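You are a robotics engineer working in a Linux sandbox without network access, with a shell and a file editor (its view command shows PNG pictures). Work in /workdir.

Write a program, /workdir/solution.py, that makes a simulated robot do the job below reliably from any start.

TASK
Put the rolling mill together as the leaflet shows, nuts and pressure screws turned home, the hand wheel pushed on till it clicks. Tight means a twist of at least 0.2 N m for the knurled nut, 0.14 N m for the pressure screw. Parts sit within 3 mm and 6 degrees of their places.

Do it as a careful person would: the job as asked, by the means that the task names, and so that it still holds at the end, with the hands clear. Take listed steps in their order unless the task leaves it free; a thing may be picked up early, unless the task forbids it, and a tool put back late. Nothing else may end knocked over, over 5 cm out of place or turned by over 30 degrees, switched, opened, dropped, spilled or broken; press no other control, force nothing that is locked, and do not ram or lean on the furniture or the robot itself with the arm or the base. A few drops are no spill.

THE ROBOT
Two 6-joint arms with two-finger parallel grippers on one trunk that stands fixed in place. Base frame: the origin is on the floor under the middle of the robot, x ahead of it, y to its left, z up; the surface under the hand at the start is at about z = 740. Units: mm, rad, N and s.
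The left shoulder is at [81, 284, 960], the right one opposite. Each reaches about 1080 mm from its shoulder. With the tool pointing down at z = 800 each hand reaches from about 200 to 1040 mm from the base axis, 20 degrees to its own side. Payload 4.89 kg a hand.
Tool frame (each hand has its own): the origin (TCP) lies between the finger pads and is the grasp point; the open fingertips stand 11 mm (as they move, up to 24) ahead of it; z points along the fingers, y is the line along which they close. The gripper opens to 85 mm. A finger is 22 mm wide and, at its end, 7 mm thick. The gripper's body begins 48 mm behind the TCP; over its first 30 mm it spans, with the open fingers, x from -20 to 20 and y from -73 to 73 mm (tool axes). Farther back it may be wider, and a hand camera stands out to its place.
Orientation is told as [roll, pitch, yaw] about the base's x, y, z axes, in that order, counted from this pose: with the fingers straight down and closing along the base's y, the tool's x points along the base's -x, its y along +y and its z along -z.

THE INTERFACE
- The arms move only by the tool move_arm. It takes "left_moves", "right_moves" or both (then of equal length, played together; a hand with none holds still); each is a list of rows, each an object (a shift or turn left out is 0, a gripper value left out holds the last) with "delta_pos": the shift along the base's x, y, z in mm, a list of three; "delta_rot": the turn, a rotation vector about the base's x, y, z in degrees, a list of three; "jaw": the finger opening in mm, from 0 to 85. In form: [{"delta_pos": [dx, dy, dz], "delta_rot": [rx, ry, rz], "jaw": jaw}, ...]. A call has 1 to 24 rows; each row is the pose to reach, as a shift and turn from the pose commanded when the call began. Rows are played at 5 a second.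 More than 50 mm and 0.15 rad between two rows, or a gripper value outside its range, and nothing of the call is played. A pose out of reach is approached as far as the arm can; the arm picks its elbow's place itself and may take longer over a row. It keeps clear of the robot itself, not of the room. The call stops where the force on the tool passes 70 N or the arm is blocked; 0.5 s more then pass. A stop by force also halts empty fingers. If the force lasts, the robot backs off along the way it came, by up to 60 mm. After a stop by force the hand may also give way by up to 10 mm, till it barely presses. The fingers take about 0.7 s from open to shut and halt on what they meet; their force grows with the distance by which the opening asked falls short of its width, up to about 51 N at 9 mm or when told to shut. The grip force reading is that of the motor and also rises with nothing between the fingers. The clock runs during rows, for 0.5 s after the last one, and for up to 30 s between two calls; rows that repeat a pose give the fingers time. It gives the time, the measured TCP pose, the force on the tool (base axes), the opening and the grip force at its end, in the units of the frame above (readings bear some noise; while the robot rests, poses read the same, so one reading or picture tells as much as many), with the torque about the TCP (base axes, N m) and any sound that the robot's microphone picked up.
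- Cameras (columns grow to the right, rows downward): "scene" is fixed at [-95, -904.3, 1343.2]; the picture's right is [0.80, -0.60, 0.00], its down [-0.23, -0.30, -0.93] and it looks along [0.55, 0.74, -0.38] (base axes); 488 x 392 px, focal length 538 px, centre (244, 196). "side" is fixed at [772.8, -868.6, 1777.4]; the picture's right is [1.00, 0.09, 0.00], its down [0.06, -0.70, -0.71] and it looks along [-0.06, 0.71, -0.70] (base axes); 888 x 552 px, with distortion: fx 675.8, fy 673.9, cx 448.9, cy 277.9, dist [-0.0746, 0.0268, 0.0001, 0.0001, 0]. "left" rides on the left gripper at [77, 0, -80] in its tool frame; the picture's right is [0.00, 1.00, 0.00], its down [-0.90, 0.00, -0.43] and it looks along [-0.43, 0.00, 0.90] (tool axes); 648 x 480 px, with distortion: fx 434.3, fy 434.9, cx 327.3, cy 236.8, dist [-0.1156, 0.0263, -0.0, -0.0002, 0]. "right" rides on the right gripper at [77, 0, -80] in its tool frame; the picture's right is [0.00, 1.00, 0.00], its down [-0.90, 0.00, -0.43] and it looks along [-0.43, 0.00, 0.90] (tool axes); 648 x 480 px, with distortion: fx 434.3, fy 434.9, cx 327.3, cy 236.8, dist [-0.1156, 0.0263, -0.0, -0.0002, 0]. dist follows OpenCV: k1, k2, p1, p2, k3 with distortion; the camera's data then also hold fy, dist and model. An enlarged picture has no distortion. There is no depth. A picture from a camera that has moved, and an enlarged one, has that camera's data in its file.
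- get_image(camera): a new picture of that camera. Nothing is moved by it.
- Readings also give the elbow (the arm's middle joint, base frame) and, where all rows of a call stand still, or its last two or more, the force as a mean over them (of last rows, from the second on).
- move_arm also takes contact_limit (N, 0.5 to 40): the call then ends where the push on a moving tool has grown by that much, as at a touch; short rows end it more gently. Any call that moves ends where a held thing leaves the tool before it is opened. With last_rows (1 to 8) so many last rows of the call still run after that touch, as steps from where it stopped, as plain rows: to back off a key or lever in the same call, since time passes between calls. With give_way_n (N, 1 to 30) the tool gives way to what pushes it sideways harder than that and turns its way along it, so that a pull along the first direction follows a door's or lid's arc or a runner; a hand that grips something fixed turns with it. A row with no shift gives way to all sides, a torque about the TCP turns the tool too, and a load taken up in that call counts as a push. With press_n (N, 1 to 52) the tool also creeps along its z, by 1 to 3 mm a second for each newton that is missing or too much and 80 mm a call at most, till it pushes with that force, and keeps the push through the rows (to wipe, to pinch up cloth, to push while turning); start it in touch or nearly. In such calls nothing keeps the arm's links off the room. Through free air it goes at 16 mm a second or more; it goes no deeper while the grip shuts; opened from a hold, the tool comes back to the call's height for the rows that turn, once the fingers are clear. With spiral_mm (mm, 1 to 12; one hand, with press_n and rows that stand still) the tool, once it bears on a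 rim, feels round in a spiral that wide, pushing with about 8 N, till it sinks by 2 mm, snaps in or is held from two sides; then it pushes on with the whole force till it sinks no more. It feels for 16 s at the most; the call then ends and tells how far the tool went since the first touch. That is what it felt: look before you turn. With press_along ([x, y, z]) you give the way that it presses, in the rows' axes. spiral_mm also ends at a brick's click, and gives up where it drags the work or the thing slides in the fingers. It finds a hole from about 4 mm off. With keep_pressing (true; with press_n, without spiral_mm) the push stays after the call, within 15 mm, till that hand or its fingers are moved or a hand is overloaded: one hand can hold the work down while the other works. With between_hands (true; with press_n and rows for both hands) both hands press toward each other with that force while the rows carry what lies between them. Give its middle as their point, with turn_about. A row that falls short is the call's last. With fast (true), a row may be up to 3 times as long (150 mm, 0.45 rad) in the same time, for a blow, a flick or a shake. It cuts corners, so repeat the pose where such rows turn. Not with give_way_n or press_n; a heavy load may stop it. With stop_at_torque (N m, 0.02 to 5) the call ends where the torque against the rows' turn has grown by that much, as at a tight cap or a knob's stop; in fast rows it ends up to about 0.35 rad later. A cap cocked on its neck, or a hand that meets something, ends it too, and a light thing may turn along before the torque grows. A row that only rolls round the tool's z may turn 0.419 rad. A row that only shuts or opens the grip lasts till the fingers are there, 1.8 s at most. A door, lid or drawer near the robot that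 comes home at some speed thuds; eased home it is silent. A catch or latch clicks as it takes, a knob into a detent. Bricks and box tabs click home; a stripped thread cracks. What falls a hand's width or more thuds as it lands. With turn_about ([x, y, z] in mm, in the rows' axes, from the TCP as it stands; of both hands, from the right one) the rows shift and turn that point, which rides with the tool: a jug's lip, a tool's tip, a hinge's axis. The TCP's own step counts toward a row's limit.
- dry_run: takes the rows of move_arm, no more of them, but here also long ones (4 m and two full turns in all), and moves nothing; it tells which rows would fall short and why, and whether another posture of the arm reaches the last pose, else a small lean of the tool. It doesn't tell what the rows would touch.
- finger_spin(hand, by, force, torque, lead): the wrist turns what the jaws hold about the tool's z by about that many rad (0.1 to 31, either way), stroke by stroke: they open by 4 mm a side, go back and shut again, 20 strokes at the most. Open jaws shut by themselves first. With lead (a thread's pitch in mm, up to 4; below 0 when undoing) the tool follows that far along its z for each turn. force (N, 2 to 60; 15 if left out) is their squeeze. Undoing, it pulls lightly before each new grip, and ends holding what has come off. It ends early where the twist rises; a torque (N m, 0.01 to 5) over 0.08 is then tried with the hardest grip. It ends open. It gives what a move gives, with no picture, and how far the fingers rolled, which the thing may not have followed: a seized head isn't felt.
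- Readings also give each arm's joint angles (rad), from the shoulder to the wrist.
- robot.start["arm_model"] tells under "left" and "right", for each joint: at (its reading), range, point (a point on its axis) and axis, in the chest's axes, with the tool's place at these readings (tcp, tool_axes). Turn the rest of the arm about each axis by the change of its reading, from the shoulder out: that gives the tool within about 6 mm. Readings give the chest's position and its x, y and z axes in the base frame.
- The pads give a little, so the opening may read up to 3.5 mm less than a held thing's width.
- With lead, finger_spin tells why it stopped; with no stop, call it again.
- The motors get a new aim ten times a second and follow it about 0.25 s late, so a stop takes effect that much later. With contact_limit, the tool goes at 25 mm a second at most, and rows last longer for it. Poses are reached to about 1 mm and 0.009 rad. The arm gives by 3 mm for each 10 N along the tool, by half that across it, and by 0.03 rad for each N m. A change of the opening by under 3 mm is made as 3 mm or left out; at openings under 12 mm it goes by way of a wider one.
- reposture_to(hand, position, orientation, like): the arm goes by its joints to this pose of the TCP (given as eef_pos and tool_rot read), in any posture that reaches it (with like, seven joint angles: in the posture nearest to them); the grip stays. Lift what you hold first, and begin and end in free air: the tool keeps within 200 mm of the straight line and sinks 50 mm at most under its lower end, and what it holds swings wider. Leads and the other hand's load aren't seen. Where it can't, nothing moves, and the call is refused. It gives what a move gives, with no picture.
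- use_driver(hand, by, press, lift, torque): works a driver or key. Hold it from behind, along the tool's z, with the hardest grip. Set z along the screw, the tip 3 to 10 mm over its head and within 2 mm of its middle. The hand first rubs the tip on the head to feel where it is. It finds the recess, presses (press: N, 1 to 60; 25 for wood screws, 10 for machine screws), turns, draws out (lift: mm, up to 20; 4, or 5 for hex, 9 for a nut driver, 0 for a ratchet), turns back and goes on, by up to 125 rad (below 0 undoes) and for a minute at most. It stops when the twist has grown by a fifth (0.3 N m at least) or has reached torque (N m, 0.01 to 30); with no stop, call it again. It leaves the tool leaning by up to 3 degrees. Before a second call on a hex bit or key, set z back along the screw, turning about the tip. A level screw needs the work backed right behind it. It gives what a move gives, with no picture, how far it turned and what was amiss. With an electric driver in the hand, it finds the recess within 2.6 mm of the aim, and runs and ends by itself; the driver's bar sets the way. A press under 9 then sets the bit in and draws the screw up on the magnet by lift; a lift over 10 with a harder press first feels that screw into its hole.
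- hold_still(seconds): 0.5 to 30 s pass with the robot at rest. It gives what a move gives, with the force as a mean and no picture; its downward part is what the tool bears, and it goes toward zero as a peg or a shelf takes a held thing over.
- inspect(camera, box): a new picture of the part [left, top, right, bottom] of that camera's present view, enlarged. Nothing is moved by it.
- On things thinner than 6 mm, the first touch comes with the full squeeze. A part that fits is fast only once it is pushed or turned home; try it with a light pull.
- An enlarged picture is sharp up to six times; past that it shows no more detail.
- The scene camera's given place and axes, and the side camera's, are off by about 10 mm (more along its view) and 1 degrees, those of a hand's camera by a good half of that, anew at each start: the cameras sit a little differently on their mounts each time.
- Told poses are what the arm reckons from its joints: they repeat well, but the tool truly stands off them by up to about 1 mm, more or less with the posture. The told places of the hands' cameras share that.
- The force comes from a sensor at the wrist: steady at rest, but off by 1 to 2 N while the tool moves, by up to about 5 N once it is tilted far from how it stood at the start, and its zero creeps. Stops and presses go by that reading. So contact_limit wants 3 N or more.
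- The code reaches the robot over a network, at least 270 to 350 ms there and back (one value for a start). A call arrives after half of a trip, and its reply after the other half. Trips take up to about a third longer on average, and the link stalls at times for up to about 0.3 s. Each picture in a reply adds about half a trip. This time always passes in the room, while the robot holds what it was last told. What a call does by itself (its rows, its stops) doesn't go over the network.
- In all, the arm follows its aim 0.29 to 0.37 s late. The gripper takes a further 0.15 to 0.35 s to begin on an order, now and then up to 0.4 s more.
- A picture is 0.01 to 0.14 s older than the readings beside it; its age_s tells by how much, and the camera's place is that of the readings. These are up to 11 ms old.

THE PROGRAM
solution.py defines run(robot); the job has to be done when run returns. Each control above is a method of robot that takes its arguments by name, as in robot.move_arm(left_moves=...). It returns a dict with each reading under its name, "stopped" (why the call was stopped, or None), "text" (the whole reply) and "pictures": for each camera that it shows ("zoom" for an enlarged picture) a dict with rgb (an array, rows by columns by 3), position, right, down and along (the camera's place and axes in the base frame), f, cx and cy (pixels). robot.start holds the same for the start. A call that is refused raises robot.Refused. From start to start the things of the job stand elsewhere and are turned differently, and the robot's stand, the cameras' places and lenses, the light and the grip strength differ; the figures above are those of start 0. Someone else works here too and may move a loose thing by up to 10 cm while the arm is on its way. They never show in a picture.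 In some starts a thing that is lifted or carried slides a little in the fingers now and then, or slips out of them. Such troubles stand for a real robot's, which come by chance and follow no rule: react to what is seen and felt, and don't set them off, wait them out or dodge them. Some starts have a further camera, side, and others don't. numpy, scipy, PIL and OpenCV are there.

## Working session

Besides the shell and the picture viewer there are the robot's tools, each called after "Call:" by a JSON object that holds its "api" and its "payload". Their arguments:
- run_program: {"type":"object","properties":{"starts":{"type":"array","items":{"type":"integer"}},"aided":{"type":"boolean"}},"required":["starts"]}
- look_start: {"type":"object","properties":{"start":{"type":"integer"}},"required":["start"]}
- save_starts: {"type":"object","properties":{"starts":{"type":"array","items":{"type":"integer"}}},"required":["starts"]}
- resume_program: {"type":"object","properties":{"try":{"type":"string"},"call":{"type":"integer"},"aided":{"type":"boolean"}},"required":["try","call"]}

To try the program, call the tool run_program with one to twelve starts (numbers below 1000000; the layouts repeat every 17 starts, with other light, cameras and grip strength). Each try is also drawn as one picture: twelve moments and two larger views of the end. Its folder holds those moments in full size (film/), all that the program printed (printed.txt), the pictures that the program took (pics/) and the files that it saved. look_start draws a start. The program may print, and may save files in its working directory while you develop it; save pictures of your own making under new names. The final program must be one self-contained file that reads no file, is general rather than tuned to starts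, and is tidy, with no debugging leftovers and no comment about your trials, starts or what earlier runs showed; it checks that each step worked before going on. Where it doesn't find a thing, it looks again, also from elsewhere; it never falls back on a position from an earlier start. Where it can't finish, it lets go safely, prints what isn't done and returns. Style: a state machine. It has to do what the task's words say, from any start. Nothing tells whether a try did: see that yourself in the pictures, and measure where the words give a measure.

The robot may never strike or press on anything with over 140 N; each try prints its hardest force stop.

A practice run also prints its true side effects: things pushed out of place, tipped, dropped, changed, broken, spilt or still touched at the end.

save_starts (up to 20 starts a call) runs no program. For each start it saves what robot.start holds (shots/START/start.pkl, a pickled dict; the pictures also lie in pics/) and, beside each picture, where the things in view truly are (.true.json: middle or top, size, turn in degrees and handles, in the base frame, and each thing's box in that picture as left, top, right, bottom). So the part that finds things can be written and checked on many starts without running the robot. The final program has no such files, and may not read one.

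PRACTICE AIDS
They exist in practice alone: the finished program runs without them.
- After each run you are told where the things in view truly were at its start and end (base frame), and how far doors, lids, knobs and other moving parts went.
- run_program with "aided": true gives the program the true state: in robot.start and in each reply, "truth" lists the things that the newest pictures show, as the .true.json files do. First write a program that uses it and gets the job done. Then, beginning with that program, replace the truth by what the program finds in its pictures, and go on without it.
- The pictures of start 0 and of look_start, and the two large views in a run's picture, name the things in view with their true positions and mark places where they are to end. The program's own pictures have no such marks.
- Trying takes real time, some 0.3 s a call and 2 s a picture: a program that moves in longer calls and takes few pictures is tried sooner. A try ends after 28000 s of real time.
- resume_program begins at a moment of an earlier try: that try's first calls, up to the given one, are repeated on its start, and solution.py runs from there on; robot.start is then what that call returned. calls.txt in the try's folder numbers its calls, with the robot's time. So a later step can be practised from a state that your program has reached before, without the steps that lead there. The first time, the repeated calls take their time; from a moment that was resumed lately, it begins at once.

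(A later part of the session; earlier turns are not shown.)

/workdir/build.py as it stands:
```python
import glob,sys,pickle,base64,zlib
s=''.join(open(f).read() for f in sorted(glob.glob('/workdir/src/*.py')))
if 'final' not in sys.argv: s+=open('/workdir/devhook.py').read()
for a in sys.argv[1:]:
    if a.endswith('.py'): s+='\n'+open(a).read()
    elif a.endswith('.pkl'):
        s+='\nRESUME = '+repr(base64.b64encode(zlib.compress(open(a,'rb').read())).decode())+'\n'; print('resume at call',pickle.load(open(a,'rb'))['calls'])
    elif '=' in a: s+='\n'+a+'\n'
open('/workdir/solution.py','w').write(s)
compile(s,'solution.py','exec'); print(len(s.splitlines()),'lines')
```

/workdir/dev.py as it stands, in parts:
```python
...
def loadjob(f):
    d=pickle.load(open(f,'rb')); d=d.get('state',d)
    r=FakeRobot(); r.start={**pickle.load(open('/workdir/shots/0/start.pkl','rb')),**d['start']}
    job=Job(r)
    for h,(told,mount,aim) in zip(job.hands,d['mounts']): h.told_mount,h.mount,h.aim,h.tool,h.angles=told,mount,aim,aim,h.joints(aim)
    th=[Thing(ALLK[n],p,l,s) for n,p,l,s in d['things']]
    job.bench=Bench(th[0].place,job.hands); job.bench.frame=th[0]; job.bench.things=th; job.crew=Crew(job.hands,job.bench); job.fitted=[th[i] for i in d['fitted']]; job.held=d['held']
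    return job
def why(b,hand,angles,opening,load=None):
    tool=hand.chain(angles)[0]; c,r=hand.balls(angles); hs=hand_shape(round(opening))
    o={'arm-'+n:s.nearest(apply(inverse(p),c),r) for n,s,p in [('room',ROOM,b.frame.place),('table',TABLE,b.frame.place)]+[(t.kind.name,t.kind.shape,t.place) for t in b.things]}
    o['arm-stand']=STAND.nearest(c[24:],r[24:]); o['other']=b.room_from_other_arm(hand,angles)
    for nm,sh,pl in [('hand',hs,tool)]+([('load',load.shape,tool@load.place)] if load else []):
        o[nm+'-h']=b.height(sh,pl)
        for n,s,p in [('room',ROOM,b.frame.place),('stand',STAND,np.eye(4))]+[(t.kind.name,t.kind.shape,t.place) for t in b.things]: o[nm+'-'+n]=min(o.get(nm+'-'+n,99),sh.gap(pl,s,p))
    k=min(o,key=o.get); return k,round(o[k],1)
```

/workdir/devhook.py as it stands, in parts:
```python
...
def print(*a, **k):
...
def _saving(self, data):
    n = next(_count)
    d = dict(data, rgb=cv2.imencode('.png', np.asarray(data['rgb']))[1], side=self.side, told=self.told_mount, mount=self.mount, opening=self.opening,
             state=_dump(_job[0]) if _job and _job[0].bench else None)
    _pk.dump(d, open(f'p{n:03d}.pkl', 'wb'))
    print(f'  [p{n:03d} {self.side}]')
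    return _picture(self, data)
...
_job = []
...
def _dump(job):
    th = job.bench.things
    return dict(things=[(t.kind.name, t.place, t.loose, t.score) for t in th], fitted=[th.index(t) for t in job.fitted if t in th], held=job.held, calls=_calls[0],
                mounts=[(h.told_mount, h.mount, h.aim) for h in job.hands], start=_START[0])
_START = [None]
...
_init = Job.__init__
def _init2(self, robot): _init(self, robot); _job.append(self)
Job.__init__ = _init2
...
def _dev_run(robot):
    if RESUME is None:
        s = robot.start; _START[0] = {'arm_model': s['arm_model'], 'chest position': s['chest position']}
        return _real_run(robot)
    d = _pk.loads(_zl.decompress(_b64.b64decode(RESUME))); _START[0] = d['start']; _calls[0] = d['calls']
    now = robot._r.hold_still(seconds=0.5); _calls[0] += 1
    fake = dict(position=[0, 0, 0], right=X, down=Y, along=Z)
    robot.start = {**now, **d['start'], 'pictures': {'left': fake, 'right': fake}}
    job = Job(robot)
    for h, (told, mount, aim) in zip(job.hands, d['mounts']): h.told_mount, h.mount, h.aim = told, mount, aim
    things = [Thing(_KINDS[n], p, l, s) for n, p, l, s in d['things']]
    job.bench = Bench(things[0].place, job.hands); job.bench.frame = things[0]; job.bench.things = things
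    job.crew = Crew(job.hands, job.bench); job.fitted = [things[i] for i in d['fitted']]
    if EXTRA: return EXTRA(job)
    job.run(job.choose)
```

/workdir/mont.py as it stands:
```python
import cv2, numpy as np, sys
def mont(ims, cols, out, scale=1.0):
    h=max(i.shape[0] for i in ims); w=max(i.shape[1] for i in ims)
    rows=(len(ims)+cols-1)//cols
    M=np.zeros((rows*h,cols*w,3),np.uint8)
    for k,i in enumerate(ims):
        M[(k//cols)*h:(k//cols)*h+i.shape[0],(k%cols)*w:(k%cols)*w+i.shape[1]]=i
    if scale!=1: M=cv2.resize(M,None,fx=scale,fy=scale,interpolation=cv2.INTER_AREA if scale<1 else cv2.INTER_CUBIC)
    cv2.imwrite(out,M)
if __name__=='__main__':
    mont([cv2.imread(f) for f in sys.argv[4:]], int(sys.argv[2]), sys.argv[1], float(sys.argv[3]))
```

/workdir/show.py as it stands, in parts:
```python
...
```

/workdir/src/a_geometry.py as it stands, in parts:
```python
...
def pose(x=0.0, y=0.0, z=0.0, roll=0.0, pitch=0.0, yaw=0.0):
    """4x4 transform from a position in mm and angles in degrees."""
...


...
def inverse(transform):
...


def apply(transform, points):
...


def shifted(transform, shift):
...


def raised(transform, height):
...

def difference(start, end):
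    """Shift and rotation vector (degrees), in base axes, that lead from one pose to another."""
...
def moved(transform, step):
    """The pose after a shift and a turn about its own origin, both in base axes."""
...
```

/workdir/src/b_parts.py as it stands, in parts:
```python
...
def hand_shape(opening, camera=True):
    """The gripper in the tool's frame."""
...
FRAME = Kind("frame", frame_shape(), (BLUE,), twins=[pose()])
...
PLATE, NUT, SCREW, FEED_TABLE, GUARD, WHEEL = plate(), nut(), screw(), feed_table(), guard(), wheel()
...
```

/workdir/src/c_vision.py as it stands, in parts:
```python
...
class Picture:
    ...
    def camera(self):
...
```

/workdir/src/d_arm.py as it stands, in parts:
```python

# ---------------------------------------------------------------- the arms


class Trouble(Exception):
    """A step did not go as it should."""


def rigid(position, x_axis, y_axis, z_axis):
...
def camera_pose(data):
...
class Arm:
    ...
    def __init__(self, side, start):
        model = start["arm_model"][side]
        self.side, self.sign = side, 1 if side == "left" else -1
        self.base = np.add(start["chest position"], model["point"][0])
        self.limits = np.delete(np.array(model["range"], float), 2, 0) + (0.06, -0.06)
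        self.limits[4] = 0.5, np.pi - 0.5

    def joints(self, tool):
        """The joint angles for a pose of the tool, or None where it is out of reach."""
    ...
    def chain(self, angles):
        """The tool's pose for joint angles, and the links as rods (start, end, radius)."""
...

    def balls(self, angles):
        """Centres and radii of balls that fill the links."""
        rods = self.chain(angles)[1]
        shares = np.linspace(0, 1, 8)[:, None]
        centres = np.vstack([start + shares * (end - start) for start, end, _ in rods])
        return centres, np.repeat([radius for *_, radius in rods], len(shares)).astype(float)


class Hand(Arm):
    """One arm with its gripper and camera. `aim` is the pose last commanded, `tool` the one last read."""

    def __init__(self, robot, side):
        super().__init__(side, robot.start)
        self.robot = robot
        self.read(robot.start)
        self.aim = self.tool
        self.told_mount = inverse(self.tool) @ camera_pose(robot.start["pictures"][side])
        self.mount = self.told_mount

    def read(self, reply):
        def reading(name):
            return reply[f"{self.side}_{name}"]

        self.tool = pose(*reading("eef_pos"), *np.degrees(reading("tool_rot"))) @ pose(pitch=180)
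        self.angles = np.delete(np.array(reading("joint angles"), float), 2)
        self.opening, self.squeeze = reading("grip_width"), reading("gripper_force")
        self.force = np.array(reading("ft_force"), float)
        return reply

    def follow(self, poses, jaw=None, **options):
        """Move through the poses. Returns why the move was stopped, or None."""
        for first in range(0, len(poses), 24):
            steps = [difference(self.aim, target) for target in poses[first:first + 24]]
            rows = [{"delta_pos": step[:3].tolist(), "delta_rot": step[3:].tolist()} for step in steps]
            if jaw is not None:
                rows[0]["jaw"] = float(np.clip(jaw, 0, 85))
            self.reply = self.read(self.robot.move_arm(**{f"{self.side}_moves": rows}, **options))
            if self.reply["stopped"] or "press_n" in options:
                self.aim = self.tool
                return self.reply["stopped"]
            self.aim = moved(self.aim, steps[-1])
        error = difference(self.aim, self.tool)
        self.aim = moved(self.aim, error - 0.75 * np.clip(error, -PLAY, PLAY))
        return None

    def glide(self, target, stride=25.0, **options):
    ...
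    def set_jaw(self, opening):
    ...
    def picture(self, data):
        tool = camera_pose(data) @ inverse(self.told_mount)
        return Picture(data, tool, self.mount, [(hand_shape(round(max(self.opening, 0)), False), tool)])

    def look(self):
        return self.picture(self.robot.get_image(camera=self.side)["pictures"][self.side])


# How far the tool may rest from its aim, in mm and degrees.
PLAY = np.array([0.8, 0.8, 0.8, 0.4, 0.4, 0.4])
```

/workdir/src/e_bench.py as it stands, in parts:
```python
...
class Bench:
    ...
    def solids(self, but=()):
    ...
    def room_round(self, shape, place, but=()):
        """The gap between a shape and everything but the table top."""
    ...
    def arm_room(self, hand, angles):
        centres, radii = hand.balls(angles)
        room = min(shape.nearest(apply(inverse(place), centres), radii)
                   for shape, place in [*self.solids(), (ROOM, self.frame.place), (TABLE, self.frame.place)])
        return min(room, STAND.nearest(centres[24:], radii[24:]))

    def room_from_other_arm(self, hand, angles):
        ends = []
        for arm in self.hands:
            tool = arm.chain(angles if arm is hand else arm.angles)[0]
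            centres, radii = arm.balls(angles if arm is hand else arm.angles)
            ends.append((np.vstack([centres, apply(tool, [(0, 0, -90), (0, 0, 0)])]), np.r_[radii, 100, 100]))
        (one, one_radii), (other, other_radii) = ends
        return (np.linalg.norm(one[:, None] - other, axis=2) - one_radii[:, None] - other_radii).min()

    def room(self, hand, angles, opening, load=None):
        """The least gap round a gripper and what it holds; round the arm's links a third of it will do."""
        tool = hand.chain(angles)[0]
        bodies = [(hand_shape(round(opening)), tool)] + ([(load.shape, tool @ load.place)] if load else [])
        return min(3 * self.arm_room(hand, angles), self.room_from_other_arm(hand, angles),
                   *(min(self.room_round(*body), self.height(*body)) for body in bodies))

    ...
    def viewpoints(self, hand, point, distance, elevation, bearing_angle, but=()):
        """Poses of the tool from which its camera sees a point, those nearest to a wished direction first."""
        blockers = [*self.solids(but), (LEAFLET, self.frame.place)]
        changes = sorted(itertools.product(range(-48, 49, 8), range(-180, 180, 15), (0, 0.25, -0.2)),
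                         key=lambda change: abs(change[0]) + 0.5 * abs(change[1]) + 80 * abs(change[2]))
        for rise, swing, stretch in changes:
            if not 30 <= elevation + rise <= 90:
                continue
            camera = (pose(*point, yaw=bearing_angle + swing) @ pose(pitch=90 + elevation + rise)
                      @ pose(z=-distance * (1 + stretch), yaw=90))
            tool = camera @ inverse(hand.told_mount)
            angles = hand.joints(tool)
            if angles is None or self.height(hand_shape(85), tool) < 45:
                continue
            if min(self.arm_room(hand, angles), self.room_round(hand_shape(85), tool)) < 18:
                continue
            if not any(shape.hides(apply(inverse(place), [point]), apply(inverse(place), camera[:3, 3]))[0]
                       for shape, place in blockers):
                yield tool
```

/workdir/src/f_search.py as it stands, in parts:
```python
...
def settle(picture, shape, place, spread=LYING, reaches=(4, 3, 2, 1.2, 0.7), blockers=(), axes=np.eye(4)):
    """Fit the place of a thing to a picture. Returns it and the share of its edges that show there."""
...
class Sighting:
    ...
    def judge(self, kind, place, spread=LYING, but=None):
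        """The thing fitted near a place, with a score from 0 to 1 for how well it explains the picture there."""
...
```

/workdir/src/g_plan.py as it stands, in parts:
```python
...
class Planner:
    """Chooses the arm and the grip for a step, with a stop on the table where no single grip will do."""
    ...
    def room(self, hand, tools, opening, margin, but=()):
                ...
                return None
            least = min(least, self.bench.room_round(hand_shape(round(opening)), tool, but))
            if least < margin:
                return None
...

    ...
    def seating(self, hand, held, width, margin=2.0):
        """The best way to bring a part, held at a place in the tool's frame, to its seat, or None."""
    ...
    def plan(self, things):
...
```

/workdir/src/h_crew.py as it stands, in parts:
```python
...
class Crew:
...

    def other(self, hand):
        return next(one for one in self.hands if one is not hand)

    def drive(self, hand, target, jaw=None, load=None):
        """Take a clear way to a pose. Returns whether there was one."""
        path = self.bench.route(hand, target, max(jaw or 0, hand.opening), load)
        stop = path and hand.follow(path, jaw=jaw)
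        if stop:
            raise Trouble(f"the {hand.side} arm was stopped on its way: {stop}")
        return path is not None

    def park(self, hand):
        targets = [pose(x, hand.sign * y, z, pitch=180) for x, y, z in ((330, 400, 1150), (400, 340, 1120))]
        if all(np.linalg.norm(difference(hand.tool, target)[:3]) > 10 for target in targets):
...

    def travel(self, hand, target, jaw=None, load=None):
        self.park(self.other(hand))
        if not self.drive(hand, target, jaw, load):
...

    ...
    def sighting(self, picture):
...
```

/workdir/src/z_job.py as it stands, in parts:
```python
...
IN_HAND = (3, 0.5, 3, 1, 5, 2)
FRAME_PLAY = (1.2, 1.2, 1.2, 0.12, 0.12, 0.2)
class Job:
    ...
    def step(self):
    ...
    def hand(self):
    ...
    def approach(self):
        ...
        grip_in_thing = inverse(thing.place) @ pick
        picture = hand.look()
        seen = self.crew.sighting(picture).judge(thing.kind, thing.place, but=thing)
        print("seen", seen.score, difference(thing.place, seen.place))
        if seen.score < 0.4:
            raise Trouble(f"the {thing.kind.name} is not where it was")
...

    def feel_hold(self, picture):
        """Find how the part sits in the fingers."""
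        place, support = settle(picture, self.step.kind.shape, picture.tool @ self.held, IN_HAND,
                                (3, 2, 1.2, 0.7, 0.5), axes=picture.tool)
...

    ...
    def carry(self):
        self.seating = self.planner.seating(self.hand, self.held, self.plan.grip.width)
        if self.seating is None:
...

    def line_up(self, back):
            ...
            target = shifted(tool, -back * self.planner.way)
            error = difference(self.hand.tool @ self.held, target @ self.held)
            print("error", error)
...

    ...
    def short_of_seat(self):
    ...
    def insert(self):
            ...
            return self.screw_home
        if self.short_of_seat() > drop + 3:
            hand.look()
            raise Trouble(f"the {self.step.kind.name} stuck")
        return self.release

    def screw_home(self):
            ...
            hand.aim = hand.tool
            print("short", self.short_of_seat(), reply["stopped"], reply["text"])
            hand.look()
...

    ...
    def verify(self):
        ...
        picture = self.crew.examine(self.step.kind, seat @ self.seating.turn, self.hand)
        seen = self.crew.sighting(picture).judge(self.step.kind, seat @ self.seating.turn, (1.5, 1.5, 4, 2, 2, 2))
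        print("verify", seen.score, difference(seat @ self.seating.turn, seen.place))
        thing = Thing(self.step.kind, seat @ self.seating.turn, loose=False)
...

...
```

```bash
cd /workdir && python3 - <<'EOF'
s=open('src/d_arm.py').read()
s=s.replace('''    """One arm with its gripper and camera. `aim` is the pose last commanded, `tool` the one last read."""
''','''    """One arm with its gripper and camera. `aim` is the pose last commanded, `tool` the one last read.

    The tool's readings and the camera's told places differ by a steady `bias`; poses are kept in the camera's terms.
    """
''')
s=s.replace('''        self.read(robot.start)
        self.aim = self.tool
        self.told_mount = inverse(self.tool) @ camera_pose(robot.start["pictures"][side])
        self.mount = self.told_mount
''','''        self.bias, self.looks = np.zeros(3), 0
        self.read(robot.start)
        self.aim = self.tool
        self.mount = TOLD_MOUNT
''')
s=s.replace('pose(*reading("eef_pos"), *np','pose(*(self.bias + reading("eef_pos")), *np')
s=s.replace("inverse(self.told_mount)","inverse(TOLD_MOUNT)")
s=s.replace('''        return self.picture(self.robot.get_image(camera=self.side)["pictures"][self.side])
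''','''        picture = self.picture(self.robot.get_image(camera=self.side)["pictures"][self.side])
        self.looks += 1
        change = (picture.tool - self.tool)[:3, 3] / self.looks
        self.bias, self.tool, self.aim = self.bias + change, shifted(self.tool, change), shifted(self.aim, change)
        return picture
''')
s=s.replace('''

# How far the tool may rest from its aim, in mm and degrees.
PLAY = np.array([0.8, 0.8, 0.8, 0.4, 0.4, 0.4])
''','')
s=s.replace('''# ---------------------------------------------------------------- the arms

''','''# ---------------------------------------------------------------- the arms

TOLD_MOUNT = pose(77, 0, -80, roll=-25.5, yaw=90)
# How far the tool may rest from its aim, in mm and degrees.
PLAY = np.array([0.8, 0.8, 0.8, 0.4, 0.4, 0.4])

''')
open('src/d_arm.py','w').write(s)
s=open('src/e_bench.py').read()
s=s.replace("hand.told_mount","TOLD_MOUNT")
open('src/e_bench.py','w').write(s)
s=open('devhook.py').read()
s=s.replace("told=self.told_mount","told=TOLD_MOUNT").replace("(h.told_mount, h.mount, h.aim)","((h.bias, h.looks), h.mount, h.aim)").replace("h.told_mount, h.mount, h.aim = told, mount, aim","(h.bias, h.looks), h.mount, h.aim = told, mount, aim; h.read(now)")
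s=s.replace("def _init2(self, robot): _init(self, robot); _job.append(self)","STEPS = None\ndef _init2(self, robot):\n    _init(self, robot); _job.append(self)\n    if STEPS: self.steps = [self.steps[i] for i in STEPS] + [s for i, s in enumerate(self.steps) if i not in STEPS]")
open('devhook.py','w').write(s)
s=open('dev.py').read()
s=s.replace("h.told_mount,h.mount,h.aim,h.tool,h.angles=told,mount,aim,aim,h.joints(aim)","h.mount,h.aim,h.tool,h.angles=mount,aim,aim,h.joints(aim)")
open('dev.py','w').write(s)
s=open('src/z_job.py').read()
s=s.replace("error = difference(self.hand.tool @ self.held, target @ self.held)","error = difference(picture.tool @ self.held, target @ self.held)")
s=s.replace("self.held, IN_HAND,","self.held, IN_HAND * np.where(self.step.kind is NUT, (1, 1, 1, .1, .05, .1), 1),")
s=s.replace('''        if self.short_of_seat() > drop + 3:
            hand.look()
''','''        if self.step.kind is WHEEL:
            hand.look()
            for force in (15, 30, 48):
                hand.follow([hand.aim] * 8, press_n=force, press_along=way.tolist())
                print("short", self.short_of_seat(), list(hand.reply))
                self.feel_hold(hand.look())
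            return self.release
        if self.short_of_seat() > drop + 3:
            hand.look()
            hand.follow([hand.aim] * 2, press_n=12, spiral_mm=4, press_along=way.tolist())
            print("short", self.short_of_seat())
        if self.short_of_seat() > drop + 3:
''')
s=s.replace('''        hand.look()
        for _ in range(6):''','''        hand.look()
        hand.set_jaw(self.plan.grip.width + 8)
        hand.look()
        for _ in range(1):''').replace("by=31,","by=5,").replace(', reply["stopped"], reply["text"])',', reply["stopped"])')
s=s.replace('''        seen = self.crew.sighting(picture).judge(self.step.kind, seat @ self.seating.turn, (1.5, 1.5, 4, 2, 2, 2))
''','''        blockers = [*self.bench.solids([self.bench.frame]), (self.step.kind.shape, seat @ self.seating.turn)]
        frame, support = settle(picture, FRAME.shape, self.bench.frame.place, FRAME_PLAY, (2.5, 1.5, 1, 0.7), blockers)
        print("frame", support, difference(self.bench.frame.place, frame))
        seat = frame @ self.step.seat
        seen = self.crew.sighting(picture).judge(self.step.kind, seat @ self.seating.turn, np.r_[0.4 + 4 * np.abs(self.step.way), 1, 1, 1])
''')
open('src/z_job.py','w').write(s)
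EOF
python3 build.py "STEPS=[0,1,2,8,10,18,19]" STOP_AT=7
```

```text
1852 lines
```

Call:
{"api": "run_program", "payload": {"starts": [5,17]}}

```text
start 5: the program ran to its end; ended at 329 s after 160 calls; force stops 0; side effects: mill wheel is still touched; picture: runs/016_start5/film.png
truly, at the start (base frame, mm): saddle bearing middle [302.0, 191.0, 750.0], turned -82.0 degrees; saddle bearing middle [340.0, 340.0, 750.0], turned -88.0 degrees; double bearing middle [367.0, 29.0, 760.0], turned 125.0 degrees; double bearing middle [650.0, 76.0, 760.0], turned 12.0 degrees; arch bearing middle [631.0, 184.0, 756.0], turned -124.0 degrees; arch bearing middle [403.0, 234.0, 756.0], turned -99.0 degrees; long roller middle [507.0, -239.0, 768.0], turned 0.0 degrees; short roller middle [593.0, -224.0, 768.0], turned -180.0 degrees; bridge plate middle [698.0, 370.0, 746.0], turned 141.0 degrees; bridge plate middle [477.0, 432.0, 746.0], turned 82.0 degrees; feed table middle [396.0, -76.0, 756.0], turned -169.0 degrees; feed table middle [420.0, -161.0, 756.0], turned -55.0 degrees; gear guard middle [460.0, 310.0, 799.0], turned 13.0 degrees; knurled nut middle [344.0, 86.0, 747.0], turned 175.0 degrees; knurled nut middle [288.0, 18.0, 747.0], turned 15.0 degrees; knurled nut middle [485.0, 208.0, 747.0], turned -36.0 degrees
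truly, at the end (base frame, mm): saddle bearing middle [500.0, -2.0, 792.0], turned -90.0 degrees; saddle bearing middle [500.0, 102.0, 792.0], turned -90.0 degrees; double bearing middle [367.0, 29.0, 760.0], turned 125.0 degrees; double bearing middle [650.0, 76.0, 760.0], turned 12.0 degrees; arch bearing middle [631.0, 184.0, 756.0], turned -124.0 degrees; arch bearing middle [403.0, 234.0, 756.0], turned -99.0 degrees; long roller middle [500.0, 45.0, 802.0], turned 0.0 degrees; short roller middle [593.0, -224.0, 768.0], turned -180.0 degrees; bridge plate middle [698.0, 370.0, 746.0], turned 141.0 degrees; bridge plate middle [500.0, 102.0, 883.0], turned 90.0 degrees; feed table middle [396.0, -76.0, 756.0], turned -169.0 degrees; feed table middle [420.0, -161.0, 756.0], turned -55.0 degrees; gear guard middle [500.0, 136.0, 813.0], turned -90.0 degrees; knurled nut middle [344.0, 86.0, 747.0], turned 175.0 degrees; knurled nut middle [288.0, 18.0, 747.0], turned 15.0 degrees; knurled nut middle [535.0, 102.0, 903.0], turned 72.0 degrees

start 17: the program ran to its end; ended at 100 s after 45 calls; force stops 0; side effects: mill foot1 is still touched; picture: runs/016_start17/film.png
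truly, at the start (base frame, mm): saddle bearing middle [531.0, 238.0, 750.0], turned -106.0 degrees; saddle bearing middle [516.0, 298.0, 750.0], turned -116.0 degrees; double bearing middle [611.0, 347.0, 760.0], turned -81.0 degrees; double bearing middle [897.0, 327.0, 760.0], turned 12.0 degrees; arch bearing middle [838.0, 159.0, 756.0], turned -93.0 degrees; arch bearing middle [704.0, 203.0, 756.0], turned -90.0 degrees; long roller middle [707.0, -240.0, 768.0], turned 0.0 degrees; short roller middle [793.0, -224.0, 768.0], turned -180.0 degrees; bridge plate middle [685.0, 421.0, 746.0], turned -18.0 degrees; bridge plate middle [516.0, 395.0, 746.0], turned 164.0 degrees; feed table middle [506.0, 141.0, 756.0], turned -46.0 degrees; feed table middle [548.0, -20.0, 756.0], turned 142.0 degrees; gear guard middle [841.0, 441.0, 799.0], turned 134.0 degrees; knurled nut middle [477.0, -107.0, 747.0], turned -65.0 degrees; knurled nut middle [871.0, -28.0, 747.0], turned -56.0 degrees; knurled nut middle [617.0, 289.0, 747.0], turned 4.0 degrees
truly, at the end (base frame, mm): saddle bearing middle [531.0, 238.0, 750.0], turned -106.0 degrees; saddle bearing middle [516.0, 298.0, 790.0], turned -116.0 degrees; double bearing middle [611.0, 347.0, 760.0], turned -81.0 degrees; double bearing middle [897.0, 327.0, 760.0], turned 12.0 degrees; arch bearing middle [838.0, 159.0, 756.0], turned -93.0 degrees; arch bearing middle [704.0, 203.0, 756.0], turned -90.0 degrees; long roller middle [707.0, -240.0, 768.0], turned 0.0 degrees; short roller middle [793.0, -224.0, 768.0], turned -180.0 degrees; bridge plate middle [685.0, 421.0, 746.0], turned -18.0 degrees; bridge plate middle [516.0, 395.0, 746.0], turned 164.0 degrees; feed table middle [506.0, 141.0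, 756.0], turned -46.0 degrees; feed table middle [548.0, -20.0, 756.0], turned 142.0 degrees; gear guard middle [841.0, 441.0, 799.0], turned 134.0 degrees; knurled nut middle [477.0, -107.0, 747.0], turned -65.0 degrees; knurled nut middle [871.0, -28.0, 747.0], turned -56.0 degrees; knurled nut middle [617.0, 289.0, 747.0], turned 4.0 degrees
```

```bash
cd /workdir; tail -7 runs/016_start17/log.txt | cut -c1-200; grep calib runs/016*/log.txt | cut -c1-90; L=runs/016_start5/log.txt; grep -E "^(short|verify|Trouble|frame)" $L | cut -c1-100 | tr '\n' ';' ; sed -n '/insert step 4/,/verify step 4/p' $L | cut -c1-200;  sed -n '/choose step 6/,$p' $L | cut -c1-200
```

```text
  #43 t=98 move_a l1 [0.0] -> [516.8 297.6 768.3] F[-0.6 -0.1  0.9] w30.0 
  #44 t=99 move_a l3  -> [516.4 297.7 808.4] F[-0.7  0.1 -1.2] w30.0 
  [p020 left]
hold 0.76 [-0.26  0.04  0.59 -0.05 -1.16 -0.03]
== carry step 0 saddle bearing cpu 16
Trouble: the saddle bearing can't be fitted as it is held
== recover step 0 saddle bearing cpu 16
runs/016_start17/log.txt:== calibrate_cameras step 0 saddle bearing cpu 3
runs/016_start17/log.txt:calibrated right [698.48  50.34 739.04] 0.07 [np.float64(0.732686
runs/016_start17/log.txt:calibrated left [699.19  50.48 739.51] 0.03 [np.float64(0.6824942
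runs/016_start5/log.txt:== calibrate_cameras step 0 saddle bearing cpu 3
runs/016_start5/log.txt:calibrated right [501.55  50.04 739.22] 0.01 [np.float64(0.7051031
runs/016_start5/log.txt:calibrated left [501.32  50.06 739.46] -0.05 [np.float64(0.6830945
frame [515.69  47.16 738.84] 0.04 0.74;frame 0.72 [ 0.   -0.1  -0.09 -0.04 -0.06 -0.01];frame 0.7 [ 0.09 -0.03 -0.37 -0.09 -0.07 -0.06];short 12.69;frame 0.7 [-0.25 -0.43  0.07 -0.02 -0.07 -0.03];verify 0.75 [ 0.17 -0.07  0.4  -0.32  0.11 -0.16];frame 0.69 [ 0.29  0.37 -0.19  0.01  0.    0.11];frame 0.67 [ 0.25  0.13 -0.43 -0.01  0.    0.07];short 13.29;frame 0.73 [-0.32 -0.02  0.21 -0.02 -0.07 -0.01];verify 0.73 [ 0.21 -0.04  0.39 -0.2   0.13 -0.29];frame 0.71 [ 0.07  0.01  0.52 -0.01 -0.03  0.01];frame 0.68 [-0.37 -0.15 -0.44 -0.04 -0.05 -0.03];frame 0.69 [-0.25 -0.02 -0.27 -0.05 -0.06 -0.07];frame 0.7 [-0.32 -0.1  -0.37 -0.04 -0.06 -0.05];short 1.44;frame 0.73 [-0.23 -0.12 -0.09  0.04 -0.07 -0.04];verify 0.7 [ 0.1   0.23  1.    0.05  0.09 -0.05];frame 0.7 [ 0.16 -0.05 -0.36  0.03 -0.02 -0.01];frame 0.69 [ 0.1  -0.13 -0.24  0.02 -0.02 -0.01];short -0.48;frame 0.66 [ 0.06  0.26 -0.03  0.02  0.01  0.01];verify 0.72 [ 0.07 -0.18  0.47  0.21 -0.03 -0.01];frame 0.7 [-0.27 -0.04  0.09 -0.04 -0.02 -0.01];frame 0.68 [ 0.07  0.16 -0.04 -0.03 -0.02 -0.01];frame 0.69 [-0.07  0.09 -0.02 -0.04 -0.01  0.01];short 8.71;short 7.61 None;frame 0.66 [ 0.15 -0.21 -0.17 -0.01 -0.02 -0.04];verify 0.21 [-0.04 -0.11 -3.54  0.08 -0.02  0.  ];frame 0.67 [ 0.16 -0.67  0.38  0.01 -0.03 -0.04];frame 0.69 [-0.48 -0.36  0.67  0.01  0.    0.03];frame 0.7 [-0.51 -0.52  0.66  0.   -0.   -0.01];short -0.65;frame 0.7 [-0.16  0.13 -0.03 -0.04 -0.02  0.03];verify 0.9 [ 0.51 -0.4   0.3  -0.01 -0.46  0.42];Trouble: the left arm has no clear way;== insert step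 4 knurled nut cpu 21
  #124 t=244 move_a l4 {'contact_limit': np.float64(7.0)} -> [536.2 102.4 923.8] F[ 0.5 -0.5  0.8] w25.1 STOP stopped in row 4 (left hand): the force on the tool changed by as much
short 8.71
== screw_home step 4 knurled nut cpu 21
  [p050 left]
  #126 t=246 move_a l1 [32.8] -> [536.2 102.3 923.7] F[ 0.4 -0.6  0.3] w33.3 
  [p051 left]
  #128 t=268 finger l0 {'by': np.int64(5), 'force': np.int64(20), 'torque': np.float64(0.3), 'lead': np.float64(1.25)} -> [535.  102.3 922.7] F[ 0.2 -0.5  0.3] w38.0 
     TEXT fingers rolled: 4.992 | strokes: 3 torque [0.07, 0.02, -0.01]
short 7.61 None
  [p052 left]
== release step 4 knurled nut cpu 21
  #130 t=270 move_a l1 [32.8] -> [535.  102.3 922.7] F[ 0.4 -0.7  0.4] w33.3 
  [p053 left]
  #132 t=271 move_a l1  -> [534.9 102.4 945.6] F[ 0.4 -0.2  0. ] w33.3 
== verify step 4 knurled nut cpu 21
== choose step 6 hand wheel cpu 22
plan left [ 381.7  -332.43  791.54] tilt 0.06 w 14 goal None
== approach step 6 hand wheel cpu 22
  #154 t=320 move_a l14 [28.0] -> [ 385.2 -331.6  906.6] F[ 0.1 -0.3  0.3] w28.4 
  [p062 left]
seen 0.68 [-3.35  1.26 -0.04 -0.06  0.   -0.2 ]
== grasp step 6 hand wheel cpu 23
  #156 t=322 move_a l2  -> [ 382.4 -332.1  897. ] F[ 0.6 -0.4  0.7] w28.4 
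  #157 t=325 move_a l6 {'contact_limit': np.float64(5.0)} -> [ 377.9 -334.3  845.5] F[ 0.7 -0.5  0.5] w28.4 
  #158 t=327 move_a l1 [0.0] -> [ 377.9 -334.3  845.5] F[ 0.4 -0.7  0.6] w13.9 
  #159 t=329 move_a l3  -> [ 377.7 -334.1  864.7] F[ 0.5 -0.4 -2.4] w13.9 
  [p063 left]
hold 0.79 [ 0.28  0.01 -0.82  0.16  0.03 -0.24]
== carry step 6 hand wheel cpu 23
Trouble: the left arm has no clear way
== recover step 6 hand wheel cpu 23
```

```bash
cd /workdir && python3 - <<'EOF'
s=open('src/d_arm.py').read()
s=s.replace('''        self.limits[4] = 0.5, np.pi - 0.5
''','''        self.limits[4] = 0.5, np.pi - 0.5
        self.parking = pose(330, 400, 1150, pitch=180) if side == "left" else pose(290, -560, 1150, pitch=180, yaw=-30)
''')
s=s.replace('''        self.aim = moved(self.aim, error - 0.75 * np.clip(error, -PLAY, PLAY))
        return None
''','''        self.aim = moved(self.aim, error - 0.75 * np.clip(error, -PLAY, PLAY))
        return "the tool fell short of its aim" if np.linalg.norm(error[:3]) > 8 else None
''')
open('src/d_arm.py','w').write(s)
s=open('src/e_bench.py').read()
a=s.index("    def room_from_other_arm"); b=s.index("    def room(self")
s=s[:a]+'''    def other(self, hand):
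        return next(one for one in self.hands if one is not hand)

    def room_from_other_arm(self, hand, angles, parked=False):
        other = self.other(hand)
        centres, radii = hand.bulk(tuple(angles))
        others, other_radii = other.bulk(tuple(other.joints(other.parking) if parked else other.angles))
        return (np.linalg.norm(centres[:, None] - others, axis=2) - radii[:, None] - other_radii).min()

'''+s[b:]
s=s.replace("        centres, radii = hand.balls(angles)\n","        centres, radii = (part[:-2] for part in hand.bulk(tuple(angles)))\n")
s=s.replace("            if min(self.arm_room(hand, angles), self.room_round(hand_shape(85), tool)) < 18:","            if min(self.arm_room(hand, angles), self.room_round(hand_shape(85), tool), self.room_from_other_arm(hand, angles)) < 18:")
open('src/e_bench.py','w').write(s)
s=open('src/d_arm.py').read()
a=s.index("    def balls("); b=s.index("class Hand(Arm)")
s=s[:a]+'''    @functools.lru_cache(8)
    def bulk(self, angles):
        """Centres and radii of balls that fill the links; the last two enclose the gripper."""
        tool, rods = self.chain(np.array(angles))
        shares = np.linspace(0, 1, 8)[:, None]
        centres = [start + shares * (end - start) for start, end, _ in rods] + [apply(tool, [-90 * Z, 0 * Z])]
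        return np.vstack(centres), np.r_[np.repeat([radius for *_, radius in rods], len(shares)), 100.0, 100.0]


'''+s[b:]
open('src/d_arm.py','w').write(s)
s=open('src/g_plan.py').read()
s=s.replace('''            least = min(least, self.bench.room_round(hand_shape(round(opening)), tool, but))
''','''            least = min(least, self.bench.room_round(hand_shape(round(opening)), tool, but),
                        self.bench.room_from_other_arm(hand, angles, parked=True) - 20)
''')
open('src/g_plan.py','w').write(s)
s=open('src/h_crew.py').read()
a=s.index("    def other("); b=s.index("    def drive(")
s=s[:a]+s[b:]
s=s.replace("self.other(hand)","self.bench.other(hand)")
a=s.index("        targets = [pose(x"); b=s.index("    def travel(")
s=s[:a]+'''        if np.linalg.norm(difference(hand.tool, hand.parking)) > 10 and not self.drive(hand, hand.parking):
            raise Trouble(f"the {hand.side} arm has no clear way back")

'''+s[b:]
open('src/h_crew.py','w').write(s)
s=open('src/z_job.py').read()
s=s.replace("self.planner.seating(self.hand, self.held, self.plan.grip.width)","self.planner.seating(self.hand, self.held, self.plan.grip.width, 0.7)")
open('src/z_job.py','w').write(s)
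s=open('dev.py').read()
s=s.replace("c,r=hand.balls(angles)","c,r=(q[:-2] for q in hand.bulk(tuple(angles)))")
open('dev.py','w').write(s)
EOF
cat > t8.py <<'EOF'
from dev import *
job=loadjob('runs/016_start17/p020.pkl'); b=job.bench; h=job.hands[0]; pl=Planner(b,job.step)
held=moved(job.held,np.array([-0.26,0.04,0.59,-0.05,-1.16,-0.03]))
print(pl.seating(h,held,30,.7)[::3]); print(job.hands[1].joints(job.hands[1].parking))
for back in (16,14,12,10): print(why(b,h,h.joints(raised(b.frame.place@job.step.seat@inverse(held),back)),38))
EOF
python3 t8.py; ls runs/016_start5/state06*;  python3 build.py "STEPS=[0,1,2,8,10,18,19]" STOP_AT=7 runs/016_start5/state06*
```

```text
(np.float64(3.19064812461261), 12)
[-1.07 -0.62  1.97  1.35  1.57 -0.54]
('hand-frame', np.float64(1.9))
('hand-frame', np.float64(1.9))
('hand-frame', np.float64(1.4))
('hand-frame', np.float64(-0.6))
runs/016_start5/state06_153.pkl
resume at call 153
1852 lines
```

Call:
{"api": "resume_program", "payload": {"try": "016_start5", "call": 153}}

```text
start 5: the program ran to its end; ended at 362 s after 30 calls; force stops 0; side effects: none; picture: runs/017_start5/film.png
truly, at the start (base frame, mm): saddle bearing middle [302.0, 191.0, 750.0], turned -82.0 degrees; saddle bearing middle [340.0, 340.0, 750.0], turned -88.0 degrees; double bearing middle [367.0, 29.0, 760.0], turned 125.0 degrees; double bearing middle [650.0, 76.0, 760.0], turned 12.0 degrees; arch bearing middle [631.0, 184.0, 756.0], turned -124.0 degrees; arch bearing middle [403.0, 234.0, 756.0], turned -99.0 degrees; long roller middle [507.0, -239.0, 768.0], turned 0.0 degrees; short roller middle [593.0, -224.0, 768.0], turned -180.0 degrees; bridge plate middle [698.0, 370.0, 746.0], turned 141.0 degrees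; bridge plate middle [477.0, 432.0, 746.0], turned 82.0 degrees; feed table middle [396.0, -76.0, 756.0], turned -169.0 degrees; feed table middle [420.0, -161.0, 756.0], turned -55.0 degrees; gear guard middle [460.0, 310.0, 799.0], turned 13.0 degrees; knurled nut middle [344.0, 86.0, 747.0], turned 175.0 degrees; knurled nut middle [288.0, 18.0, 747.0], turned 15.0 degrees; knurled nut middle [485.0, 208.0, 747.0], turned -36.0 degrees
truly, at the end (base frame, mm): saddle bearing middle [500.0, -2.0, 792.0], turned -90.0 degrees; saddle bearing middle [500.0, 102.0, 792.0], turned -90.0 degrees; double bearing middle [367.0, 29.0, 760.0], turned 125.0 degrees; double bearing middle [650.0, 76.0, 760.0], turned 12.0 degrees; arch bearing middle [631.0, 184.0, 756.0], turned -124.0 degrees; arch bearing middle [403.0, 234.0, 756.0], turned -99.0 degrees; long roller middle [501.0, 46.0, 802.0], turned -180.0 degrees; short roller middle [593.0, -224.0, 768.0], turned -180.0 degrees; bridge plate middle [698.0, 370.0, 746.0], turned 141.0 degrees; bridge plate middle [500.0, 102.0, 883.0], turned 90.0 degrees; feed table middle [396.0, -76.0, 756.0], turned -169.0 degrees; feed table middle [420.0, -161.0, 756.0], turned -55.0 degrees; gear guard middle [500.0, 136.0, 813.0], turned -90.0 degrees; knurled nut middle [344.0, 86.0, 747.0], turned 175.0 degrees; knurled nut middle [288.0, 18.0, 747.0], turned 15.0 degrees; knurled nut middle [535.0, 102.0, 903.0], turned 72.0 degrees
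```

```bash
cd /workdir; cat runs/017_start5/log.txt | cut -c1-260
```

```text
== choose step 6 hand wheel cpu 1
plan left [ 381.7  -332.43  791.54] tilt 0.06 w 14 goal None
== approach step 6 hand wheel cpu 1
  #155 t=320 move_a r6  -> [ 288.3 -559.5 1151.1] F[ 0.4  0.5 -0.1] w85.1 
  #156 t=324 move_a l14 [28.0] -> [ 380.9 -336.   904.3] F[ 1.  -1.   0.1] w28.4 
  [p000 left]
seen 0.72 [-2.95  1.09 -0.01 -0.03 -0.   -0.14]
== grasp step 6 hand wheel cpu 1
  #158 t=326 move_a l1  -> [ 377.8 -335.3  880.5] F[ 0.4 -0.6  0.6] w28.4 
  #159 t=328 move_a l4 {'contact_limit': np.float64(5.0)} -> [ 377.7 -335.2  845.4] F[ 0.3 -0.8  0.4] w28.4 
  #160 t=330 move_a l1 [0.0] -> [ 377.7 -335.3  845.3] F[ 0.2 -0.7  0.7] w13.9 
  #161 t=332 move_a l3  -> [ 377.7 -335.   884.9] F[ 0.1 -0.5 -2.6] w13.9 
  [p001 left]
hold 0.78 [ 0.15  0.02 -0.84 -0.17 -0.14  0.29]
== carry step 6 hand wheel cpu 1
  #163 t=337 move_a l16  -> [500.9 -74.  853.9] F[ 0.7 -0.7 -2.6] w13.9 
== align step 6 hand wheel cpu 1
  [p002 left]
hold 0.72 [ 0.18  0.02 -0.61 -0.02 -0.14 -0.06]
frame 0.57 [-0.68 -0.81  0.06 -0.02  0.01  0.  ]
error [-1.1  -0.73 -0.5  -0.17  0.45 -0.05]
  #165 t=338 move_a l1 {'contact_limit': np.float64(5.0)} -> [500.8 -69.6 853.5] F[ 0.7 -0.8 -2.8] w13.9 
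  [p003 left]
hold 0.73 [-0.03  0.03 -0.25 -0.04 -0.1  -0.01]
frame 0.55 [-0.58 -0.61  0.13 -0.02 -0.01 -0.06]
error [-0.45  0.22 -0.53  0.22  0.29 -0.13]
  #167 t=340 move_a l1  -> [500.7 -69.6 853.4] F[ 0.4 -0.7 -2.7] w13.9 
  [p004 left]
hold 0.74 [-0.05  0.03 -0.01 -0.01 -0.14 -0.04]
frame 0.57 [-0.71 -0.53  0.1  -0.01  0.01 -0.03]
error [-0.44  0.26 -0.47  0.2   0.43 -0.13]
  #169 t=342 move_a l1  -> [500.6 -69.4 852.6] F[ 0.5 -0.9 -2.6] w13.9 
  [p005 left]
hold 0.73 [ 0.1   0.01 -0.14 -0.03 -0.18  0.01]
frame 0.55 [-0.45 -0.62 -0.02 -0.02 -0.01 -0.03]
error [ 0.    0.06  0.25 -0.08  0.17 -0.14]
== insert step 6 hand wheel cpu 2
  #171 t=345 move_a l5 {'contact_limit': np.float64(7.0)} -> [500.9 -46.7 853.9] F[ 1.7 -7.6 -1.5] w13.9 
short 0.44
  [p006 left]
  #173 t=348 move_a l8 {'press_n': np.int64(15), 'press_along': array([0., 1., 0.])} -> [500.9 -45.7 854.1] F[  0.5 -14.1  -2.2] w13.9 
     TEXT left joints allow a turn about the tool's z of: [3.665, -2.443] torque [-0.35, -0.01, -0.06]
short -0.04 ['stopped', 'text', 'clock', 'left_eef_pos', 'left_tool_rot', 'left_ft_force', 'left_mean force', 'left_wrist_torque', 'left_grip_width', 'left_gripper_force', 'left_joint angles', 'left_elbow', 'right_eef_pos', 'right_tool_rot', 'right_ft_force', 
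  [p007 left]
hold 0.76 [-0.14 -0.17 -0.24  0.29 -0.02 -0.06]
  #175 t=351 move_a l8 {'press_n': np.int64(30), 'press_along': array([0., 1., 0.])} -> [500.6 -44.3 855. ] F[  2.4 -28.9  -2. ] w13.5 
     TEXT left joints allow a turn about the tool's z of: [3.491, -2.443] torque [-0.6, -0.15, -0.01]
short -0.62 ['stopped', 'text', 'clock', 'left_eef_pos', 'left_tool_rot', 'left_ft_force', 'left_mean force', 'left_wrist_torque', 'left_grip_width', 'left_gripper_force', 'left_joint angles', 'left_elbow', 'right_eef_pos', 'right_tool_rot', 'right_ft_force', 
  [p008 left]
hold 0.75 [-0.11 -0.25 -0.16  0.4  -0.04 -0.16]
  #177 t=355 move_a l8 {'press_n': np.int64(48), 'press_along': array([0., 1., 0.])} -> [500.3 -42.7 858.3] F[  2.2 -47.    2.2] w13.5 
     TEXT left joints allow a turn about the tool's z of: [3.491, -2.443] torque [-0.87, -0.07, 0.01]
short -1.41 ['stopped', 'text', 'clock', 'left_eef_pos', 'left_tool_rot', 'left_ft_force', 'left_mean force', 'left_wrist_torque', 'left_grip_width', 'left_gripper_force', 'left_joint angles', 'left_elbow', 'right_eef_pos', 'right_tool_rot', 'right_ft_force', 
  [p009 left]
hold 0.75 [ 0.06 -0.27  0.04  0.3  -0.09 -0.04]
== release step 6 hand wheel cpu 2
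  #179 t=357 move_a l1 [22.0] -> [500.8 -37.9 855.6] F[  2.6 -29.7   2.4] w25.1 
  [p010 left]
  #181 t=359 move_a l2  -> [500.5 -31.7 880.2] F[  1.4 -12.8  -2.8] w23.1 
== verify step 6 hand wheel cpu 2
  #182 t=361 move_a l5 [85.0] -> [465.7 -18.1 924.7] F[ 0.7 -0.7  0.1] w85.1 
  [p011 left]
frame 0.69 [ 0.51  0.17 -0.23 -0.02  0.01  0.  ]
verify 0.14 [ 0.15 -2.62  0.12 -0.96  0.01 -0.23]
```

```bash
cd /workdir && grep "^short" runs/017_start5/log.txt | tail -1 | cut -c250-; python3 show.py 017 5 6 9 10 11o 11
```

```text
ft_force', 'right_mean force', 'right_wrist_torque', 'right_grip_width', 'right_gripper_force', 'right_joint angles', 'right_elbow', "left joints allow a turn about the tool's z of", 'chest position', 'chest axes', 'pictures']
```

View /workdir/view/a.png

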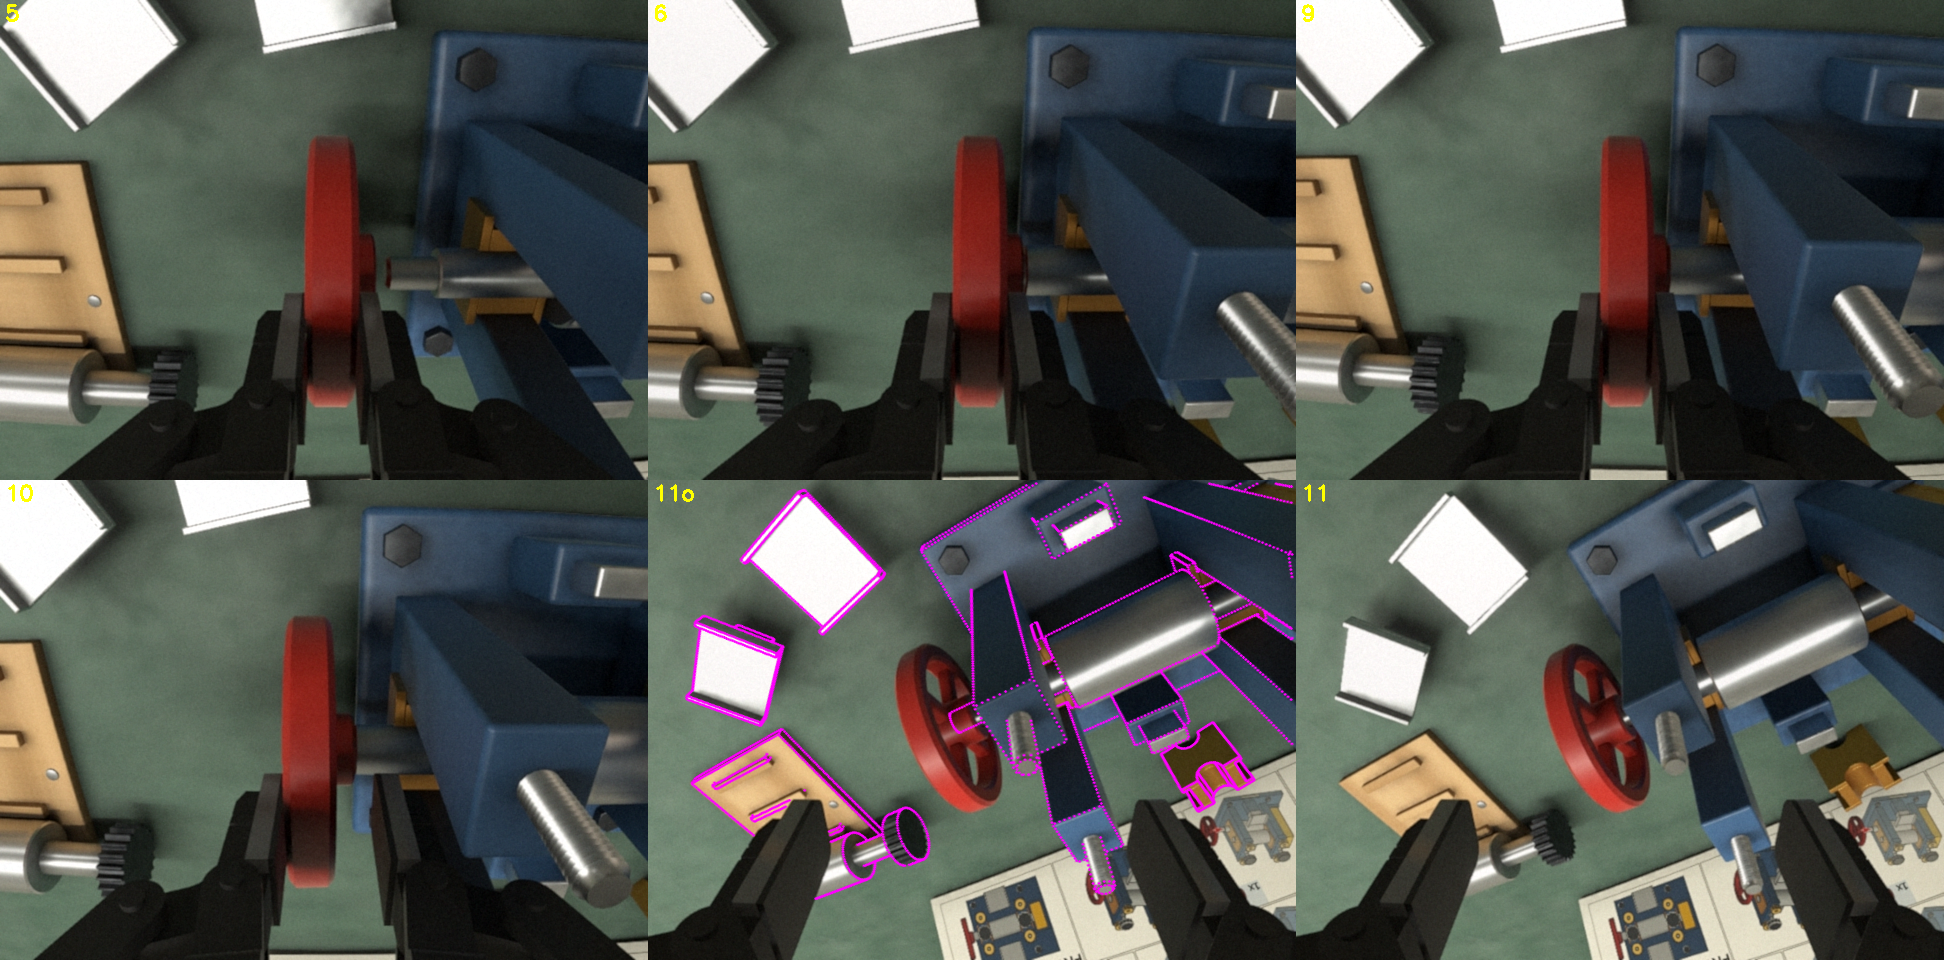

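```bash
cd /workdir && ls runs/017_start5/film runs/ view; cat leaf.py | head -40
```

```text
runs/:
002_start0
003_start0
004_start0
005_start0
006_start0
007_start0
008_start0
009_start0
010_start1
010_start10
010_start11
010_start14
010_start16
010_start3
010_start5
010_start9
011_start0
012_start0
013_start0
014_start17
014_start5
015_start5
016_start17
016_start5
017_start5

runs/017_start5/film:
00_0s.png
01_26s.png
02_46s.png
03_67s.png
04_93s.png
05_114s.png
06_149s.png
07_180s.png
08_216s.png
09_268s.png
10_318s.png
11_362s.png

view:
a.png
b.png
c.png
d.png
e.png
leaf.png
import cv2,pickle,numpy as np
d='runs/003_start0/'
a=pickle.load(open(d+'a1.pkl','rb'))
S=3.2
M=np.zeros((int(480*S),int(648*S),3),np.uint8)
for i in range(12):
    z=pickle.load(open(d+f'z{i}.pkl','rb'))
    k=a['f']*S/z['f']
    A=np.array([[k,0,324*S-k*z['cx']],[0,k,240*S-k*z['cy']]])
    w=cv2.warpAffine(z['rgb'],A,M.shape[1::-1],flags=cv2.INTER_CUBIC); m=cv2.warpAffine(np.ones(z['rgb'].shape[:2],np.uint8),A,M.shape[1::-1],flags=cv2.INTER_NEAREST)
    m=cv2.erode(m,np.ones((5,5)))
    M[m>0]=w[m>0]
    print(z['rgb'].shape,z['f'])
M=M[0:1150,200:1950][::-1,::-1,::-1]
cv2.imwrite('view/leaf.png',M)
```

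```bash
cd /workdir && python3 - <<'EOF'
import cv2
from mont import mont
im=cv2.imread('view/leaf.png'); print(im.shape)
h,w=im.shape[:2]
a=cv2.resize(im[h*2//3-60:,:],None,fx=1.0,fy=1.0)
f=cv2.imread('runs/017_start5/film.png'); print(f.shape)
mont([a,f[f.shape[0]//2:]],1,'view/a.png',1)
EOF
```

```text
(1150, 1750, 3)
(1000, 1280, 3)
```

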